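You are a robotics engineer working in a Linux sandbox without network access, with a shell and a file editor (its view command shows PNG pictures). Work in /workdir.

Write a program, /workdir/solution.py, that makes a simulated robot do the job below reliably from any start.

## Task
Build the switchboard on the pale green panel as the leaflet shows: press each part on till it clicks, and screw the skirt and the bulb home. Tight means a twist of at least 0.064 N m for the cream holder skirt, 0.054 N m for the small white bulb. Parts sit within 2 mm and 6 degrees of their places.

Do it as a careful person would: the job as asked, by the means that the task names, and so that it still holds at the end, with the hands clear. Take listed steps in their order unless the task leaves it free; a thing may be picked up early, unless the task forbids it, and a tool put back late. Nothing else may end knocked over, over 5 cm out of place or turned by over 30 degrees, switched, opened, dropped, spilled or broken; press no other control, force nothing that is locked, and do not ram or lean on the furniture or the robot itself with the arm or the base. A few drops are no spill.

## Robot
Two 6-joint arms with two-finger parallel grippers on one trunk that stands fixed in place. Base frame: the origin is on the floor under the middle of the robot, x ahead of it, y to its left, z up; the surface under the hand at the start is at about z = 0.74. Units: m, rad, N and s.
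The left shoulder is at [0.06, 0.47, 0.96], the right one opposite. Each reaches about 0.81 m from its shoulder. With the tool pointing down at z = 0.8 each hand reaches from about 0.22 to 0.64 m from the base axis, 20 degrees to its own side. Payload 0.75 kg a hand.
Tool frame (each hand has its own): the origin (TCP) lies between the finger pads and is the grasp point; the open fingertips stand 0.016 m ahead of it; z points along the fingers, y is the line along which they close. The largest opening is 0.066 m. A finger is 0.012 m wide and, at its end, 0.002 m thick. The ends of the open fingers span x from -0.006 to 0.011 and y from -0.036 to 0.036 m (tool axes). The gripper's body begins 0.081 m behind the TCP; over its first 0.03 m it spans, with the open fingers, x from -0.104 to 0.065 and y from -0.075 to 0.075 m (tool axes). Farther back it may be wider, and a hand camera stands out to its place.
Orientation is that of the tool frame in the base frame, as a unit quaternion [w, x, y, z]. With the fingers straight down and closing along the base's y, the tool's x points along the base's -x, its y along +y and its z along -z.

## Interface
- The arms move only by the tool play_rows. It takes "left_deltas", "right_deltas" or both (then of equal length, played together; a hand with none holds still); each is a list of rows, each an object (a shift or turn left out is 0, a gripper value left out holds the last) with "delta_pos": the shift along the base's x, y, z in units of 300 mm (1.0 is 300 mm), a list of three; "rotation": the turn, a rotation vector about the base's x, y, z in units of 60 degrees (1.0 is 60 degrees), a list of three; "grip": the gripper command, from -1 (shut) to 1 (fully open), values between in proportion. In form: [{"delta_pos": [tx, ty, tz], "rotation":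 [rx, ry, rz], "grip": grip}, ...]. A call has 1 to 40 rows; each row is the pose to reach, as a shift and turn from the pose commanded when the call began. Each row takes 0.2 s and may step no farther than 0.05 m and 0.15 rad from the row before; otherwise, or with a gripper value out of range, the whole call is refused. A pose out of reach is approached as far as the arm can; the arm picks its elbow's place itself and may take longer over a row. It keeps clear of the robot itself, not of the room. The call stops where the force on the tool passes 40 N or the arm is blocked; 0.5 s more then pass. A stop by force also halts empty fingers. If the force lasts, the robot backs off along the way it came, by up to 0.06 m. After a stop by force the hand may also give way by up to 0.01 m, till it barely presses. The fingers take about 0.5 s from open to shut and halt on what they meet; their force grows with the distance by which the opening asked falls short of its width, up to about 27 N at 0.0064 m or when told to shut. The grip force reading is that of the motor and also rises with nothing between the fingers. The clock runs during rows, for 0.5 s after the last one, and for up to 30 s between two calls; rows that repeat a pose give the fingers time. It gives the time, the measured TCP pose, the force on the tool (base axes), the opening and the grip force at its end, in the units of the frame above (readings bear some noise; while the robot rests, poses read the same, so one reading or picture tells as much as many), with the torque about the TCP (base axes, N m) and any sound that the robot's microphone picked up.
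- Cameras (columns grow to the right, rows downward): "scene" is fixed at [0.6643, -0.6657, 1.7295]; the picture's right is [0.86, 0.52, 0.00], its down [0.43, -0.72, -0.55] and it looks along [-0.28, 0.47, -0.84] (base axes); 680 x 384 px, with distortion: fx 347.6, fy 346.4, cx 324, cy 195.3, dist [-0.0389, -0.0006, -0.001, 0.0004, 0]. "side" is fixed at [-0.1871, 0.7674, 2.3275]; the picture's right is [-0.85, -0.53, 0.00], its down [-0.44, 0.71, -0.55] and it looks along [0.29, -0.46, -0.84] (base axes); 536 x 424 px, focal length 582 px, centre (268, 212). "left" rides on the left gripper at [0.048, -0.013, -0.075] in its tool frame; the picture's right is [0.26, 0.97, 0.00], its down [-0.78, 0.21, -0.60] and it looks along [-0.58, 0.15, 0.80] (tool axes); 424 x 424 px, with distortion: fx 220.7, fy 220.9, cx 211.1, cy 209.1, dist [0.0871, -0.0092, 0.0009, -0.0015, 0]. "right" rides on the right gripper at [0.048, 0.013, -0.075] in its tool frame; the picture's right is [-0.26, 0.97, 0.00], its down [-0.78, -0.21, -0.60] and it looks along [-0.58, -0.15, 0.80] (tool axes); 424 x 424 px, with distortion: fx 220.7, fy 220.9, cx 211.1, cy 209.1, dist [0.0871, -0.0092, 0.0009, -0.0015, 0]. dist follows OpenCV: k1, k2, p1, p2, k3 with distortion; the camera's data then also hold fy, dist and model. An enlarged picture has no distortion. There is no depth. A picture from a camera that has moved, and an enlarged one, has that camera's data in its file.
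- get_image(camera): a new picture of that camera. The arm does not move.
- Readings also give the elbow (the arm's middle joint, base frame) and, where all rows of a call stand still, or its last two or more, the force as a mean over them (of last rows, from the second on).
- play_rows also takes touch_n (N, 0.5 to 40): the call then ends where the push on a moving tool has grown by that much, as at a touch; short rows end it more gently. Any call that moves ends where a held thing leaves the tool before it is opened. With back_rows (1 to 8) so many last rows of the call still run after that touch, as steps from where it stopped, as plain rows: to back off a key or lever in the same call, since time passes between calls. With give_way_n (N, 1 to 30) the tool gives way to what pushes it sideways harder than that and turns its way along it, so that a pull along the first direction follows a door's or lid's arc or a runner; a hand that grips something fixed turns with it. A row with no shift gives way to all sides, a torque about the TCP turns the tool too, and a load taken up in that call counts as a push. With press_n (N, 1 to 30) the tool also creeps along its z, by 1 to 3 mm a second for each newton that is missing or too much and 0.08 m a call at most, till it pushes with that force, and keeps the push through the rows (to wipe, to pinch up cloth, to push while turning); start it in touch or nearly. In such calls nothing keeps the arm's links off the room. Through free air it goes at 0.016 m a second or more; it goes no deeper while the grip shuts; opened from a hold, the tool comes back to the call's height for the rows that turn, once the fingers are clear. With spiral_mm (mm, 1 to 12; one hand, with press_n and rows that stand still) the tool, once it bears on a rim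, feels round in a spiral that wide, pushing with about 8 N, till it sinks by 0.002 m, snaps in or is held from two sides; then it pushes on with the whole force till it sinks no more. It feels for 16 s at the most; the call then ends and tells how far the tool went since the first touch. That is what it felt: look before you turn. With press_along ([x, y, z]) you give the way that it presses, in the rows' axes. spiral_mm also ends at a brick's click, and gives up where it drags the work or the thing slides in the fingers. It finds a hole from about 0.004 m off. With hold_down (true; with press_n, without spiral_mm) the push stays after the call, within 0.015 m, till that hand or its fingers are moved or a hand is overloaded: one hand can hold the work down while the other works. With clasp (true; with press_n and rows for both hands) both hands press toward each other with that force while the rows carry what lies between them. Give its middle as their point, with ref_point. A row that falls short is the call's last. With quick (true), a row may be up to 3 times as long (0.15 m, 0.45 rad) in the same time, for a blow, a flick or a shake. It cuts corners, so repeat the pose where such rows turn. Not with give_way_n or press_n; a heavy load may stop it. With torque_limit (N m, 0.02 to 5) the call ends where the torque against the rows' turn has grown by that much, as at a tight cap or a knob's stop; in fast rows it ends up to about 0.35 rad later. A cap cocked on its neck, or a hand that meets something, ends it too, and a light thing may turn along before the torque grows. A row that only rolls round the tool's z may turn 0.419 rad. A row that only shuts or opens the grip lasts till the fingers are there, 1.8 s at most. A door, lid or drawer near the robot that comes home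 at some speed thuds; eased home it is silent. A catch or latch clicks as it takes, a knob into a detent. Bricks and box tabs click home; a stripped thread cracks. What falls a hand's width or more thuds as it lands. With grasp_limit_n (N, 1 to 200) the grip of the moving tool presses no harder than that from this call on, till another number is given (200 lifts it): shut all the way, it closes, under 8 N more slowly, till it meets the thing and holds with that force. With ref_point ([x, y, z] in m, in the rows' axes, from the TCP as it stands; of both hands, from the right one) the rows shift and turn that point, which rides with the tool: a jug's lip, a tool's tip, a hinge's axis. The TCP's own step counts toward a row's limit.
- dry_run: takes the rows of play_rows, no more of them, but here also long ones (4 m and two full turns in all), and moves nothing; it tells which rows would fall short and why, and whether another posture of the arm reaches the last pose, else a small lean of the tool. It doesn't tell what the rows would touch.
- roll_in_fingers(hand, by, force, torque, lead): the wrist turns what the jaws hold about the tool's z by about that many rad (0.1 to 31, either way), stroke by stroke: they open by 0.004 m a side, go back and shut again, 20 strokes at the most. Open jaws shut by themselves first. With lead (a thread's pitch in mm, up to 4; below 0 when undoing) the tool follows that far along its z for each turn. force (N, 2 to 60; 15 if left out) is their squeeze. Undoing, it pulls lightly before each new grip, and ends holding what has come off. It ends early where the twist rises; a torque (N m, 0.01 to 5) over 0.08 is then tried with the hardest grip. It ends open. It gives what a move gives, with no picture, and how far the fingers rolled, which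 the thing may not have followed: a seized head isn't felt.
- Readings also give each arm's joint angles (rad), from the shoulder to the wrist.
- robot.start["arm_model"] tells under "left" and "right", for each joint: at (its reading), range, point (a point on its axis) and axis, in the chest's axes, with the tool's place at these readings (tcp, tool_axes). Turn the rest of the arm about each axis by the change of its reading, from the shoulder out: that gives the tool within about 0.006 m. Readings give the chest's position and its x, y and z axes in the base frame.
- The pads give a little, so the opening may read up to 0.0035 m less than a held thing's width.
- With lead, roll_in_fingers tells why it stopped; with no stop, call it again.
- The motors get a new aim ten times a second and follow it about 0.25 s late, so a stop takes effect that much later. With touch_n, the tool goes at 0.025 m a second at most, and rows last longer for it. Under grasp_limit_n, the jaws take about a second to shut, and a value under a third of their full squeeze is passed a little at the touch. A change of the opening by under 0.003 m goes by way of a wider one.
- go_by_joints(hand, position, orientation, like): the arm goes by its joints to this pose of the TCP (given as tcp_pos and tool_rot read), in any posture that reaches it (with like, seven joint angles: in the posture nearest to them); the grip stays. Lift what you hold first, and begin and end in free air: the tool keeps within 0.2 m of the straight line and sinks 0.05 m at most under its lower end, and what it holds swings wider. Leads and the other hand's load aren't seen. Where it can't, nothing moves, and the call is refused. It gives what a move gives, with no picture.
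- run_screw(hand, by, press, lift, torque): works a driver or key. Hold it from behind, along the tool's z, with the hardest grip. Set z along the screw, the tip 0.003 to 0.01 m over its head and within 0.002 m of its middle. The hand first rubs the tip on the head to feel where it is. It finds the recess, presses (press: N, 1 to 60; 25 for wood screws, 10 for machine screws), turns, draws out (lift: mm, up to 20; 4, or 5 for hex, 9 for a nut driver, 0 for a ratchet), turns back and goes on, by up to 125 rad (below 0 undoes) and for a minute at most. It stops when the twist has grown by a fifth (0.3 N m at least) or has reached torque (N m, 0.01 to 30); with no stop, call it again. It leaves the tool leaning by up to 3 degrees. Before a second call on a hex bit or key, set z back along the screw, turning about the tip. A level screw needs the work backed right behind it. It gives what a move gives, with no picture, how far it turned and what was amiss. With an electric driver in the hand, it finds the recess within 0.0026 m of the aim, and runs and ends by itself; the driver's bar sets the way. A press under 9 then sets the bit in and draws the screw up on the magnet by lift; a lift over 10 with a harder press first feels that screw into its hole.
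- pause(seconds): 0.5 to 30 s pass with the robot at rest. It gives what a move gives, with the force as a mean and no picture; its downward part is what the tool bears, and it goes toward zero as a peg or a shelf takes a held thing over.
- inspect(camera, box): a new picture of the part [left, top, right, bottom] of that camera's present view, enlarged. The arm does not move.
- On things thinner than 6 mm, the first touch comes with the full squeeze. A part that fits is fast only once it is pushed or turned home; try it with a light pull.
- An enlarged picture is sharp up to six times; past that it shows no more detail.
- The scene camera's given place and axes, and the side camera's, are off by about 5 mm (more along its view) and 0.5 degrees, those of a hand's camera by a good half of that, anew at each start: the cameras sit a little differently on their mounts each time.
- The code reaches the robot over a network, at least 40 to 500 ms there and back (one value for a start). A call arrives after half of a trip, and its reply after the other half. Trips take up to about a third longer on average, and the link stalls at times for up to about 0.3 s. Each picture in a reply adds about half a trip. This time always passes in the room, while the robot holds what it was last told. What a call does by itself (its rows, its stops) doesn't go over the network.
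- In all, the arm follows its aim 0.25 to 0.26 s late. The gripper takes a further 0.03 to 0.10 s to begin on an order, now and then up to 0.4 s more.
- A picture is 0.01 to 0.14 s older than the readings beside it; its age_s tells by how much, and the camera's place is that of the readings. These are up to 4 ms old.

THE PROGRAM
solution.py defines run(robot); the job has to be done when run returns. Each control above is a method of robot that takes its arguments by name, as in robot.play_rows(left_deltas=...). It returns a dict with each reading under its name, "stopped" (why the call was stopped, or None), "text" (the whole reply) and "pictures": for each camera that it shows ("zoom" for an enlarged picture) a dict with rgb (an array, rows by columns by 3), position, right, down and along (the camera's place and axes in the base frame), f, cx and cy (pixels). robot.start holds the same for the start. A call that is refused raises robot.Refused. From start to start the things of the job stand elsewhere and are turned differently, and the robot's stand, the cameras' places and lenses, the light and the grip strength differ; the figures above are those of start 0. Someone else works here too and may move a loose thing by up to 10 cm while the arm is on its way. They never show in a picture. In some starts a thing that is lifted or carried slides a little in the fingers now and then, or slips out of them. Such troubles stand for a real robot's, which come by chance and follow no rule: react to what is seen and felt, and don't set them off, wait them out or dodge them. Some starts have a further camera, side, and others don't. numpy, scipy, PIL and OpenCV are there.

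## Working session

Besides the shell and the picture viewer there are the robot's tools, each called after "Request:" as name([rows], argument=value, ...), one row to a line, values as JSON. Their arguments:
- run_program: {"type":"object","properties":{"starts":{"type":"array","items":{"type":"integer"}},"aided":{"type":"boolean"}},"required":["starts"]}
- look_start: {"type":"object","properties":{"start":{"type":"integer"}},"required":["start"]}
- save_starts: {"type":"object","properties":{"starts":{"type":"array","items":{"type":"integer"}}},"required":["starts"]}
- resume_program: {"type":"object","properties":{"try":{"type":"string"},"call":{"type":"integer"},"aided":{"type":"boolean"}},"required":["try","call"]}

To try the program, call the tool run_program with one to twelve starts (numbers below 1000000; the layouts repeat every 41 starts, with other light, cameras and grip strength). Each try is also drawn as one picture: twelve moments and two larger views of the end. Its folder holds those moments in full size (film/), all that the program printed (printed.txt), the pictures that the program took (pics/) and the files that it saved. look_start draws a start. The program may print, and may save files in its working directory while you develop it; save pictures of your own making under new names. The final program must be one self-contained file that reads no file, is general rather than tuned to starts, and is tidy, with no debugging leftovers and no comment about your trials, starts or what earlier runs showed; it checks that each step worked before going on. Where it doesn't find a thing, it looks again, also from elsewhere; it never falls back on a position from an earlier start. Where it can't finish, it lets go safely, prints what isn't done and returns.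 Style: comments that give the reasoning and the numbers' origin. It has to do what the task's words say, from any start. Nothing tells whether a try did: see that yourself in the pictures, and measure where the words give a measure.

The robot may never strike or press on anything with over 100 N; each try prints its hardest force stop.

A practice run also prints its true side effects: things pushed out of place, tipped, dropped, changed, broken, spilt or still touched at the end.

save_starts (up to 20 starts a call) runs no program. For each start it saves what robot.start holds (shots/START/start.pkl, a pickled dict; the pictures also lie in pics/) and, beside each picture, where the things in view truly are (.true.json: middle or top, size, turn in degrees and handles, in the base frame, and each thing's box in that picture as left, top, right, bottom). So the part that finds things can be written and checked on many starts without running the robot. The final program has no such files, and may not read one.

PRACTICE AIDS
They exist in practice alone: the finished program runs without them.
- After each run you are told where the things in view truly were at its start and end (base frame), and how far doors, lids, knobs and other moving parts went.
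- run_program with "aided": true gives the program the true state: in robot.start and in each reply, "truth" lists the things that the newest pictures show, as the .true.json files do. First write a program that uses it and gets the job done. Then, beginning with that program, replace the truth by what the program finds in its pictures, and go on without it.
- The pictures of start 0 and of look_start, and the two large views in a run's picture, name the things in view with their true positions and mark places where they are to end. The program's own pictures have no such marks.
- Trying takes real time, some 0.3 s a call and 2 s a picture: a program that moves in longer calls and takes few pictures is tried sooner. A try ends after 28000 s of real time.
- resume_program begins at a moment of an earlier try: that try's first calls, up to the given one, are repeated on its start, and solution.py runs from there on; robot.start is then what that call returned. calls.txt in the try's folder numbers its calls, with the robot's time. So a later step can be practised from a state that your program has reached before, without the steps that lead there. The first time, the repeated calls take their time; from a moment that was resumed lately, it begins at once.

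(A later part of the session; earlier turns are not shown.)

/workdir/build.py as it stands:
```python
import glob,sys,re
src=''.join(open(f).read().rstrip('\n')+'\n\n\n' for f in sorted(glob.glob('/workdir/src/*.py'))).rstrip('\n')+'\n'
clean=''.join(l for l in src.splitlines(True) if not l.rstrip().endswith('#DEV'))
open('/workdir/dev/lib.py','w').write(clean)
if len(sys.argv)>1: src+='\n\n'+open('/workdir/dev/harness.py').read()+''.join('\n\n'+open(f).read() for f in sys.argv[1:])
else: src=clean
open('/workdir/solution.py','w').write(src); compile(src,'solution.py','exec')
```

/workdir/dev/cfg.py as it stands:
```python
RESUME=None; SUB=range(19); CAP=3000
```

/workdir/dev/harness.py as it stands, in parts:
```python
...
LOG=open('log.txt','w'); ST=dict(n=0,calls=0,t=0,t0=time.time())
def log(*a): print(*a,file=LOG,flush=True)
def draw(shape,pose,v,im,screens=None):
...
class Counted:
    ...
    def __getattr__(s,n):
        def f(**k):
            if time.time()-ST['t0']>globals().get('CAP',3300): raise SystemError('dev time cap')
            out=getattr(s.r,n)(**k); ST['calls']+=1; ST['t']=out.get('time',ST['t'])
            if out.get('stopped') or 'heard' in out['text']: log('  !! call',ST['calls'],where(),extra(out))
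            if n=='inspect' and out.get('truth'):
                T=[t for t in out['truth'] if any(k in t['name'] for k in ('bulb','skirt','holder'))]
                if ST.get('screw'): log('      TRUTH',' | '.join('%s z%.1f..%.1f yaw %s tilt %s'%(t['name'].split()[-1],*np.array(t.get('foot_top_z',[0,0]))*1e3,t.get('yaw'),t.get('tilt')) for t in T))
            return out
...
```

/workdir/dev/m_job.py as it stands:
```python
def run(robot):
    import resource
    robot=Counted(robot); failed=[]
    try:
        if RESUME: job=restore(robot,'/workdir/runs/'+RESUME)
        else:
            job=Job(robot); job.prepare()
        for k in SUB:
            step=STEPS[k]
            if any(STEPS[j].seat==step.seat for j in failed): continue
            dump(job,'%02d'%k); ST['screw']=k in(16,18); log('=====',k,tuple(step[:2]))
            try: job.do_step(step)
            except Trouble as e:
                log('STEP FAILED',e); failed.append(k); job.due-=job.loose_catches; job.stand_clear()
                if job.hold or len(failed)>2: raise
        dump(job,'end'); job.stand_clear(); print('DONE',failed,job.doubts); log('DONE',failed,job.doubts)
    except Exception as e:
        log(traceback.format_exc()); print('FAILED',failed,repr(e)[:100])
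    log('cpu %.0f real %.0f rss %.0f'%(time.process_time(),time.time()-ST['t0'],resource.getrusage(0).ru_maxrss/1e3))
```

```bash
cd /workdir && sed -n 300,316p src/b_arm.py; sed -n 1,66p src/i_sight.py; cat src/k_screw.py
```

```text
            flat = np.clip(c[:, :2] / np.maximum(c[:, 2:], 1e-3), -1.2, 1.2)
            r2 = (flat ** 2).sum(1, keepdims=True)
            k1, k2 = self.lens["dist"][:2]
            pixels = (flat * (1 + k1 * r2 + k2 * r2 ** 2) * self.lens["f"]
                      + [self.lens["cx"], self.lens["cy"]]).clip(0, size)
            # Enlarging more than six times adds no detail.
            half = np.clip(np.ptp(pixels, axis=0).max() / 2 * margin, size / 12, size / 2)
            middle = np.clip((pixels.min(0) + pixels.max(0)) / 2, half, size - half)
        box = np.clip(np.round(np.r_[middle - half, middle + half]), 0, size).astype(int)
        reply = self.robot.inspect(camera=self.name, box=box.tolist())
        picture = reply["pictures"]["zoom"]
        self.listen(reply)
        read = backward(camera_pose(picture) @ inverse(self.given_mount), self.shoulder)
        view = View(picture, self.pose_at(read + self.offsets) @ self.mount)
        view.read, view.tool, view.width = read, self.pose_at(read + self.offsets), self.width
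        view.screens, view.doubt = carry_faces(view.tool, finger_faces(self.width)), 1.0 * MM
        return view
# ---------------------------------------------------------------------------------------------
# Seeing from close by
# ---------------------------------------------------------------------------------------------

class Hold:
    """A thing in a hand. `grasp` is the tool's pose in the thing's frame."""

    def __init__(self, arm, thing, grasp, width):
        self.arm, self.thing, self.grasp, self.width = arm, thing, grasp, width
        self.share, self.failures = 0.0, 0

    @property
    def pose(self):
        return self.arm.pose @ inverse(self.grasp)

    @property
    def spots(self):
        """Points on the thing, in the tool frame."""
        return carry(inverse(self.grasp), self.thing.kind.shape.spots)

    @property
    def foot(self):
        """The middle of the thing's bottom, in the tool frame."""
        return inverse(self.grasp)[:3, 3]

    def height(self, seat):
        return (self.pose - seat)[2, 3]

    @property
    def filled(self):
        """Whether the fingers are shut on anything; the thinnest part is 12 mm thick."""
        return self.arm.grip == -1 and self.arm.width > 5 * MM

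    @property
    def firm(self):
        """Whether they hold it as planned. The pads give, so the opening reads up to 3.5 mm less."""
        return self.filled and self.width - 5 * MM < self.arm.width < self.width + 2.5 * MM


def rim(kind, at):
    """A seat's rim, which leaves its part 0.2 mm of play, and the dot in its middle."""
    half = kind.blocks[0, :1 if kind.shape.rounded else 2] / MM
    return [sweep(["green", (*half + 2.4, 0), (*half + 2.4, 4.2), (*half + 2.2, 4.2), (*half + 0.2, 2),
                   (*half + 0.2, 0)], at), plate("black", *at, 0, 4)]


def best_fit(shape, starts, view, doubt, screens, blurs):
    """The best of the fits from several starting poses, of which the first is the expected one."""
    view.doubt, fits = 0.05 * MM, []
    for start in starts:
        pose, share = fit(shape, start, [view], doubt, [screens], blurs, starts[0])
        fits.append((shifted(pose, view.shift), share))
    return max(fits, key=lambda entry: entry[1])


def around(pose, reach):
    """The pose, and four more that are shifted from it along the diagonals."""
    return shifted(pose, np.r_[[[0, 0, 0]], square(0, reach, reach)])


def rough_panels(panel, view):
    """The five poses within 10 cm of the panel's last that fit its bare outline best."""
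    outline = Shape(sweep(["green", (0, 0, -14), (91.3, 129.1, -14), (91.3, 129.1, 0), (0, 0, 0)], (29.6, -103.7)))
    fits = [fit(outline, panel @ frame(spin(2, yaw * DEG), (x * MM, y * MM, 0)), [view],
                lying_doubt(30, 0.5, 0.1, 8), blurs=(12, 8, 5, 3))
            for x in range(-100, 101, 25) for y in range(-100, 101, 25) for yaw in (-7, 7)]
# ---------------------------------------------------------------------------------------------
# Screwing
# ---------------------------------------------------------------------------------------------

PITCHES = {"skirt": 2.5 * MM, "bulb": 3.6 * MM}
# The robot's stop on torque leaves out the joints' friction, so this is well over the 0.064 and
# 0.054 N m that are asked.
TIGHT = 0.09
# How hard the hand pushes down and grips (N) in a stroke. The stop comes late, so with the first
# pair the fingers slip at about 0.15 N m, before the holder's catch gives at 0.2. But 3 N from
# aside on the bulb undo that catch too. Then the holder turns along, unless it is pressed on the
# panel hard enough for friction to hold it, which is what the other pairs are for.
EFFORTS = ((4, 10), (9, 20), (14, 27))
# Strokes are planned in notches, and made in rows that turn slowly.
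NOTCH, ROW_TURN = 15 * DEG, 5 * DEG


class Screwing(Hands):
    """Turns a part about its own axis, so the hand may lean as far as its reach needs."""

    def set_on(self, hold, seat, step):
        """Lower the part onto the start of its thread."""
        seat = self.line_up(hold, seat, step.depth)
        # The thread jerks a part into line as it takes it. In a firm grip that would lever the
        # holder out of its catch, so the part is let go just above it.
        if not self.slide_in(hold, seat, step.bearing + 3 * MM):
            raise Trouble(f"the {hold.thing.name} does not go down onto its thread")
        hold.thing.seated = True

    def plan_strokes(self, thing, seat):
        """The arm, the grasp at which a stroke begins, its width, and the stroke's angle."""
        grasps, best = Grasps(thing.kind), (np.inf,)
        # With the tool's axis through the part's, an upright hand turns by its last joint alone.
        held = thing.kind.turns[::-1, None] @ grasps.poses @ frame(position=PINCH * [1, 0, 0])
        openings = np.tile(grasps.widths + TAKING_GAP, len(held))
        for arm in self.arms:
            costs = rate_poses(arm, (seat @ held).reshape(-1, 4, 4), openings, self.room.solids(arm, thing))
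            costs = worst = costs.reshape(held.shape[:2]) + grasps.costs
            q = arm.joints_for(seat @ held)
            # From one notch to the next no joint may have to swing round.
            costs = np.where(np.abs(q - np.roll(q, 1, 0)).max(-1) < 3 * NOTCH, costs, np.inf)
            for notches in range(1, 9):
                worst = np.maximum(worst, np.roll(costs, -notches, 0))
                first, k = np.unravel_index(worst.argmin(), worst.shape)
                best = min(best, (worst[first, k] + 30 / notches, arm, held[first, k], grasps.widths[k],
                                  notches * NOTCH), key=lambda choice: choice[0])
        if not np.isfinite(best[0]):
            raise Trouble(f"no hand can turn the {thing.name}")
        log('  strokes', best[1].name, 'cost %.1f lean %.0f angle %.0f' % (best[0], angle_between(best[2][:3, 2], -UP) / DEG, best[4] / DEG))  #DEV
        return best[1:]

    def stroke(self, hold, seat, height, angle, push, grip):
        """Grip the part and turn it clockwise.

        Gives the angle by which the hand turned, and whether it met the twist of a tight part.
        """
        arm, angles = hold.arm, np.linspace(0, angle, int(round(angle / ROW_TURN)) + 1)
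        poses = seat @ frame(spin(2, -angles)) @ hold.grasp
        left = arm.settle(shifted(poses[0], height * UP), PINCH, 1 * MM)
        arm.grip_gently(grip)
        if left > 5 * MM or arm.width > hold.width + 2.5 * MM:
            raise Trouble(f"the fingers have missed their place on the {hold.thing.name}")
        if not hold.firm:
            raise Missing(hold.thing)
        # The hand follows the thread and keeps pushing, so that it never pulls at the holder.
        heights = hold.height(seat) - PITCHES[hold.thing.name] * angles / (2 * np.pi)
        path = arm.joints_for(shifted(poses, heights[:, None] * UP))[1:]
        aims = [aim + push * arm.give(q) for q, aim in zip(path, arm.aims_for(path, SINKING)[0])]
        start, t0 = arm.pose, arm.torque[2]  #DEV
        stopped = arm.play(aims, torque_limit=TIGHT)
        turned = angles[np.argmin([gap(arm.pose, pose)[1] for pose in poses])]
        log('   stroke h %.1f turned %.0f dz %.1f tw %.2f>%.2f w %.1f sq %.1f' % (height * 1e3, turned / DEG, (arm.pose - start)[2, 3] * 1e3, t0, arm.torque[2], arm.width * 1e3, arm.squeeze), arm.force, 'push', push, 'loose', self.loose_catches, 'STOP' if stopped else '')  #DEV
        if not stopped:
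            arm.relax(2)
        elif "torque" not in stopped:
            raise Trouble(stopped)
        arm.open_to(hold.width + TAKING_GAP, grasp_limit_n=HARDEST)
        arm.regain_aim()
        return turned, bool(stopped)

    def screw_home(self, thing, home):
        """Turn till the part is down and tight."""
        arm, grasp, width, angle = self.plan_strokes(thing, home)
        hold, stops, effort, idle = Hold(arm, thing, grasp, width), 0, 0, 0.0
        self.come_over(arm, thing.pose @ grasp, width + TAKING_GAP)
        seat, astray = self.see_seated(arm, thing, home)
        self.come_down(arm, shifted(seat @ grasp, astray[2, 3] * UP))
        lowest = astray[2, 3]
        # Five turns leave room for finding the start of the longer thread, which has three.
        for _ in range(int(10 * np.pi / angle) + 4):
            turned, stopped = self.stroke(hold, seat, astray[2, 3], angle, *EFFORTS[effort])
            height = max(astray[2, 3] - PITCHES[thing.name] * turned / (2 * np.pi), 0)
            back = np.linspace(turned, 0, int(2 * turned / NOTCH) + 2)
            arm.follow(arm.joints_for(shifted(seat @ frame(spin(2, -back)) @ grasp, height * UP)))
            thing.pose = shifted(home, height * UP)
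            seat, astray = self.see_seated(arm, thing, home)
            down = astray[2, 3] < 2.5 * MM
            # A hitch in the thread may stop one stroke. The part is tight when another one
            # reaches the twist as well, before the hand has turned by much more than the pads give.
            stops += stopped and down
            if stopped and stops >= (2 if turned < 35 * DEG else 3):
                thing.tight = True
                return self.let_go(arm)
            idle = 0.0 if astray[2, 3] < lowest - 0.5 * MM else idle + turned
            lowest = lowest if idle else astray[2, 3]
            # If the part turns without sinking, the fingers slip or the holder turns along.
            if idle > (85 if down else 300) * DEG:
                effort, idle = min(effort + 1, len(EFFORTS) - 1), 0.0
        raise Trouble(f"the {thing.name} does not come home")
```

```bash
cd /workdir && cat src/h_work.py
```

```text
# ---------------------------------------------------------------------------------------------
# Getting about and looking
# ---------------------------------------------------------------------------------------------

# The leaflet's steps. Each has its part and seat, and in mm: how high the part sits above the
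# panel, over what depth it slides in, and how far above home its catch or thread begins to bear.
Step = collections.namedtuple("Step", "part seat height depth bearing")
STEPS = [Step(part, seat, *np.array(lengths) * MM) for part, seat, *lengths in (
    ("breaker", "breaker", 0, 4, 2.5), ("white base", "white base", 0, 4, 2.5),
    ("brown base", "brown base", 0, 4, 2.5), ("white carrier", "white base", 8, 11, 9),
    ("brown carrier", "brown base", 8, 11, 9), ("switch", "switch 1", 0, 4, 2.5),
    ("switch", "switch 2", 0, 4, 2.5), ("switch", "switch 3", 0, 4, 2.5),
    ("bush", "bush 1", 0, 4, 2.5), ("bush", "bush 2", 0, 4, 2.5),
    ("regulator", "regulator", 0, 4, 2.5), ("lamp body", "lamp body", 0, 4, 2.5),
    ("knob", "regulator", 24, 10, 5.5), ("lens", "lamp body", 17, 8, 4),
    ("holder", "holder", 0, 4, 2.5), ("outlet base", "outlet base", 0, 4, 2.5),
    ("skirt", "holder", 16, 22, 5.5), ("cover", "outlet base", 13, 7, 4.5),
    ("bulb", "holder", 19, 19, 10.5))]


def square(middle, half_x, half_y):
    return middle + np.array([(a * half_x, b * half_y, 0) for a in (-1, 1) for b in (-1, 1)])


class Eyes:
    """Moves the hands through free air and keeps the picture of the room up to date."""

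    def __init__(self, robot):
        self.robot, self.arms = robot, [Arm(robot, name) for name in ("right", "left")]
        self.kinds, self.rng = part_kinds(), np.random.default_rng(0)
        # The steps still to do, and for a seat how many catches there could not be made to click.
        self.steps, self.doubts, self.active = list(STEPS), {}, None
        # Where the hand was when this step's part got away over the panel.
        self.lost_at = None
        # The panel stands about here; this only tells the first look where to go.
        self.room = Room(frame(position=(0.41, 0.08, PANEL_Z)))

    @property
    def wanted(self):
        return [step.part for step in self.steps]

    # ----- getting about

    def parked(self, arm):
        return arm.joints_for(frame(spin(2, 0.3 * arm.side) @ DOWNWARD, (0.3, 0.55 * arm.side, 1.0)))

    def travel(self, arm, goal, opening=None, hold=None, rest=1):
        """Take the arm, and what it holds, to joint angles, with the other arm parked."""
        if self.active not in (arm, None):
            self.travel(self.active, self.parked(self.active), rest=0)
        self.active = arm
        arm.regain_aim()
        points = hand_at(max(arm.width, opening or 0))
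        if hold:
            points = np.vstack([points, hold.spots[::2]])
        solids = self.room.solids(arm, hold and hold.thing)
        arm.follow(find_way(arm, goal, points, solids), rest, opening)

    def nearest_arm(self, point):
        """The arm whose shoulder is nearer, with 8 cm allowed for the one that is at work."""
        return min(self.arms, key=lambda arm: np.linalg.norm(arm.shoulder - point) - 0.08 * (arm is self.active))

    def view_of(self, arm, target, half, distances, sight=-UP):
        """Look at a square round the target, as nearly along the line of sight as the room allows."""
        q, tools, sights = aimed_poses(arm, target, distances, self.rng, 4000, 70 * DEG)
        order = np.argsort(angle_between(sights, sight) + 0.12 * np.abs(q - arm.q).sum(1))[:200]
        order = order[clearance(tools[order], hand_at(FULL_OPENING), self.room.solids(arm)) > 25 * MM]
        if not len(order):
            return None
        self.travel(arm, q[order[0]], FULL_OPENING)
        return arm.look(target + half * np.r_[np.eye(3), -np.eye(3)], 1.0)

    # ----- calibrating

    def find_panel(self):
        for y in (0, -0.12, 0.12, -0.06, 0.06, -0.2, 0.2):
            target = np.array([0.44, y, PANEL_Z])
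            view = self.view_of(self.nearest_arm(target), target, 0.19, (0.3, 0.36))
            match = view and match_dots(view)
            if match:
                return frame(position=(view.on_level(match[1], PANEL_Z) - DOTS[match[0]]).mean(0))
        raise Trouble("the panel is not to be seen")

    def sight_panel(self, arm, count=12):
        """Look at the panel's dots from postures that differ as much as they can."""
        middle = carry(self.room.panel, DOTS).mean(0)
        q, tools, _ = aimed_poses(arm, middle, (0.21, 0.36), self.rng, 6000)
        # The arm is not calibrated yet and may be 3 cm from where it is thought to be.
        q = q[clearance(tools, HAND_BODY, self.room.solids(arm), 0.04) > 0.035]
        q = q[clearance(arm.pose_at(q), fingers_at(FULL_OPENING), self.room.solids(arm), 0.04) > 0.035]
        chosen = [0]
        while len(chosen) < count:
            apart = np.linalg.norm((q[:, None] - q[chosen]) * [3, 3, 2, 1.5, 1.5, 0.5], axis=2)
            chosen.append(apart.min(1).argmax())
        for posture in sorted(q[chosen], key=lambda posture: posture[5] * -np.sign(arm.q[5])):
            self.travel(arm, posture, rest=2)
            view = arm.look(square(middle, 0.085, 0.125), 1.0)
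            match = match_dots(view)
            if match:
                yield (arm, view, *match)

    def calibrate(self):
        for arm in self.arms:
            arm.jump(self.parked(arm))
        self.room = Room(self.find_panel())
        sightings = []
        for arm in sorted(self.arms, key=lambda arm: arm is not self.active):
            own = list(self.sight_panel(arm))
            if len(own) < 8:
                own += self.sight_panel(arm)
            if len(own) < 6:
                raise Trouble(f"the {arm.name} hand sees too little of the panel")
            sightings += own
        panel, misfit = calibrate(sightings)
        log('cal', len(sightings), panel[:3, 3], turn_vector(panel[:3, :3]) / DEG, misfit * 1e3)  #DEV
        if misfit > 1.5 * MM:
            raise Trouble("the arms could not be calibrated")
        self.room = Room(panel)

    # ----- finding parts

    def update(self, views, near=None, within=np.inf):
        """Replace the loose things near a point by those that the views show there."""
        room, before = self.room, self.room.loose()
        room.things = [t for t in room.things
                       if t.seated or near is not None and np.linalg.norm((t.middle - near)[:2]) > within]
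        kinds = {name: self.kinds[name] for name in dict.fromkeys(self.wanted)}
        found = find_things(views, room, kinds, self.rng, near, within + 25 * MM, before)
        room.things += found
        show_found(self, views, found)  #DEV
        return found

    def survey(self):
        """Look over the whole table on a lattice that differs each time, and then into its gaps."""
        lattice = [(x, y, 0) for k, y in enumerate(np.arange(-0.58, 0.4, 0.16))
                   for x in (-0.09, 0.07, 0.23)[::(-1) ** k]]
        targets = carry(self.room.table, lattice + self.rng.uniform(-0.02, 0.02, 3) * [1, 1, 0])
        spots = carry(self.room.table, [(x, y, -0.005) for y in np.arange(-0.62, 0.42, 0.03)
                                        for x in np.arange(-0.14, 0.23 + 0.08 * (abs(y + 0.1) > 0.25), 0.03)])
        spots = spots[self.room.fixtures()["panel"].distance(spots) > 0]
        targets[:, 2], views = BOARD_Z, []
        for arm in sorted(self.arms, key=lambda arm: arm is not self.active):
            own = targets[targets[:, 1] * arm.side > 0][::-arm.side]
            views += filter(None, [self.view_of(arm, target, 0.14, (0.28, 0.33)) for target in own])
            for spot in spots[spots[:, 1] * arm.side > 0][::arm.side]:
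                if not any(view.shows(square(spot, 12 * MM, 12 * MM)) for view in views):
                    views += filter(None, [self.view_of(arm, spot, 0.14, (0.28, 0.33))])
        leaflet = find_leaflet(views, self.room.table)
        if leaflet is not None:
            self.room.leaflet, self.room.leaflet_doubt = leaflet, np.zeros(3)
        self.update(views)
        self.room.unseen = []

    def views_round(self, point, half, distances):
        """Look at a place from above and from aside."""
        arm = self.nearest_arm(point)
        aslant = spin(2, self.rng.choice([-1, 1]) * 60 * DEG) @ unit((point - arm.shoulder) * [1, 1, 0])
        views = [self.view_of(arm, point, half, distances, sight) for sight in (-UP, 0.7 * aslant - UP)]
        return [view for view in views if view]

    def look_round(self, point, half, distances, within):
        """Take over what lies round a place."""
        views = self.views_round(point, half, distances)
        return self.update(views, point, within) if views else []

    def search_near(self, point):
        """A part that is moved, or that falls, stays within about 12 cm of where it was."""
        self.look_round(np.r_[point[:2], BOARD_Z], 0.16, (0.27, 0.33), 0.14)

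    def examine(self, thing):
        """Look closely at a thing that has been seen from afar; search near by if it has gone."""
        radius = thing.kind.shape.radius
        found = self.look_round(thing.middle, radius + 25 * MM, (0.14, 0.2), 12 * MM + radius / 2)
        for other in found:
            other.examined = np.linalg.norm(other.middle - thing.middle) < 25 * MM
        self.room.things = [t for t in self.room.things if not (t.examined and t.quality < 0.33)]
        if not any(other.examined for other in found) and thing.quality > 0.3:
            self.search_near(thing.middle)

    def locate(self, name, seat):
        """A loose part of this name, freshly examined."""
        family = next(colours for _, colours in FAMILIES if self.kinds[name].colour in colours)
        for thing in self.room.loose():
            thing.examined = False
        for _ in range(3):
            for _ in range(8):
                loose = self.room.loose()
                named = [t for t in loose if t.name == name]
                if any(t.examined for t in named):
                    return next(t for t in named if t.examined)
                # Failing the name, it may have been taken for another part of its colour.
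                named = named or [t for t in loose if t.kind.colour in family and not t.examined and (
                    t.quality < 0.45 or [u.name for u in loose].count(t.name) > self.wanted.count(t.name))]
                if not named:
                    break
                self.examine(min(named, key=lambda t: np.linalg.norm(t.middle - seat[:3, 3]) - t.quality))
            if self.lost_at is not None:
                views = self.views_round(self.lost_at, 60 * MM, (0.14, 0.2))
                thing = views and find_by_edges(name, self.kinds[name], self.lost_at, views, self.room, self.rng)
                if thing:
                    show_found(self, views, [thing])  #DEV
                    self.room.things.append(thing)
                    return thing
            self.survey()
        raise Trouble(f"the {name} is not to be found")
```

```bash
cd /workdir && python3 - <<'E'
s=open('dev/harness.py').read()
a="            if out.get('stopped') or 'heard' in out['text']: log("
s=s.replace(a,"""            if 'snap' in out['text'] and ST.get('k') in DEAF.get(START,[]):
                DEAF[START].remove(ST['k']); out['text']=out['text'].replace('snap','',1); log('  !! DEAF')
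"""+a)
s=s.replace("def log(*a):","START=int(os.getcwd().split('start')[-1]) if 'start' in os.getcwd() else -1\ndef log(*a):")
open('dev/harness.py','w').write(s)
s=open('dev/m_job.py').read()
s=s.replace("ST['screw']=k in(16,18);","ST['screw']=k in(16,18); ST['k']=k;")
open('dev/m_job.py','w').write(s)
E
echo "RESUME=None; SUB=range(19); CAP=3600; DEAF={67:[1,5,8,13],68:[0,3,10,12,17]}" > dev/cfg.py
python3 build.py dev/cfg.py dev/m_job.py
```

```text
(no output)
```

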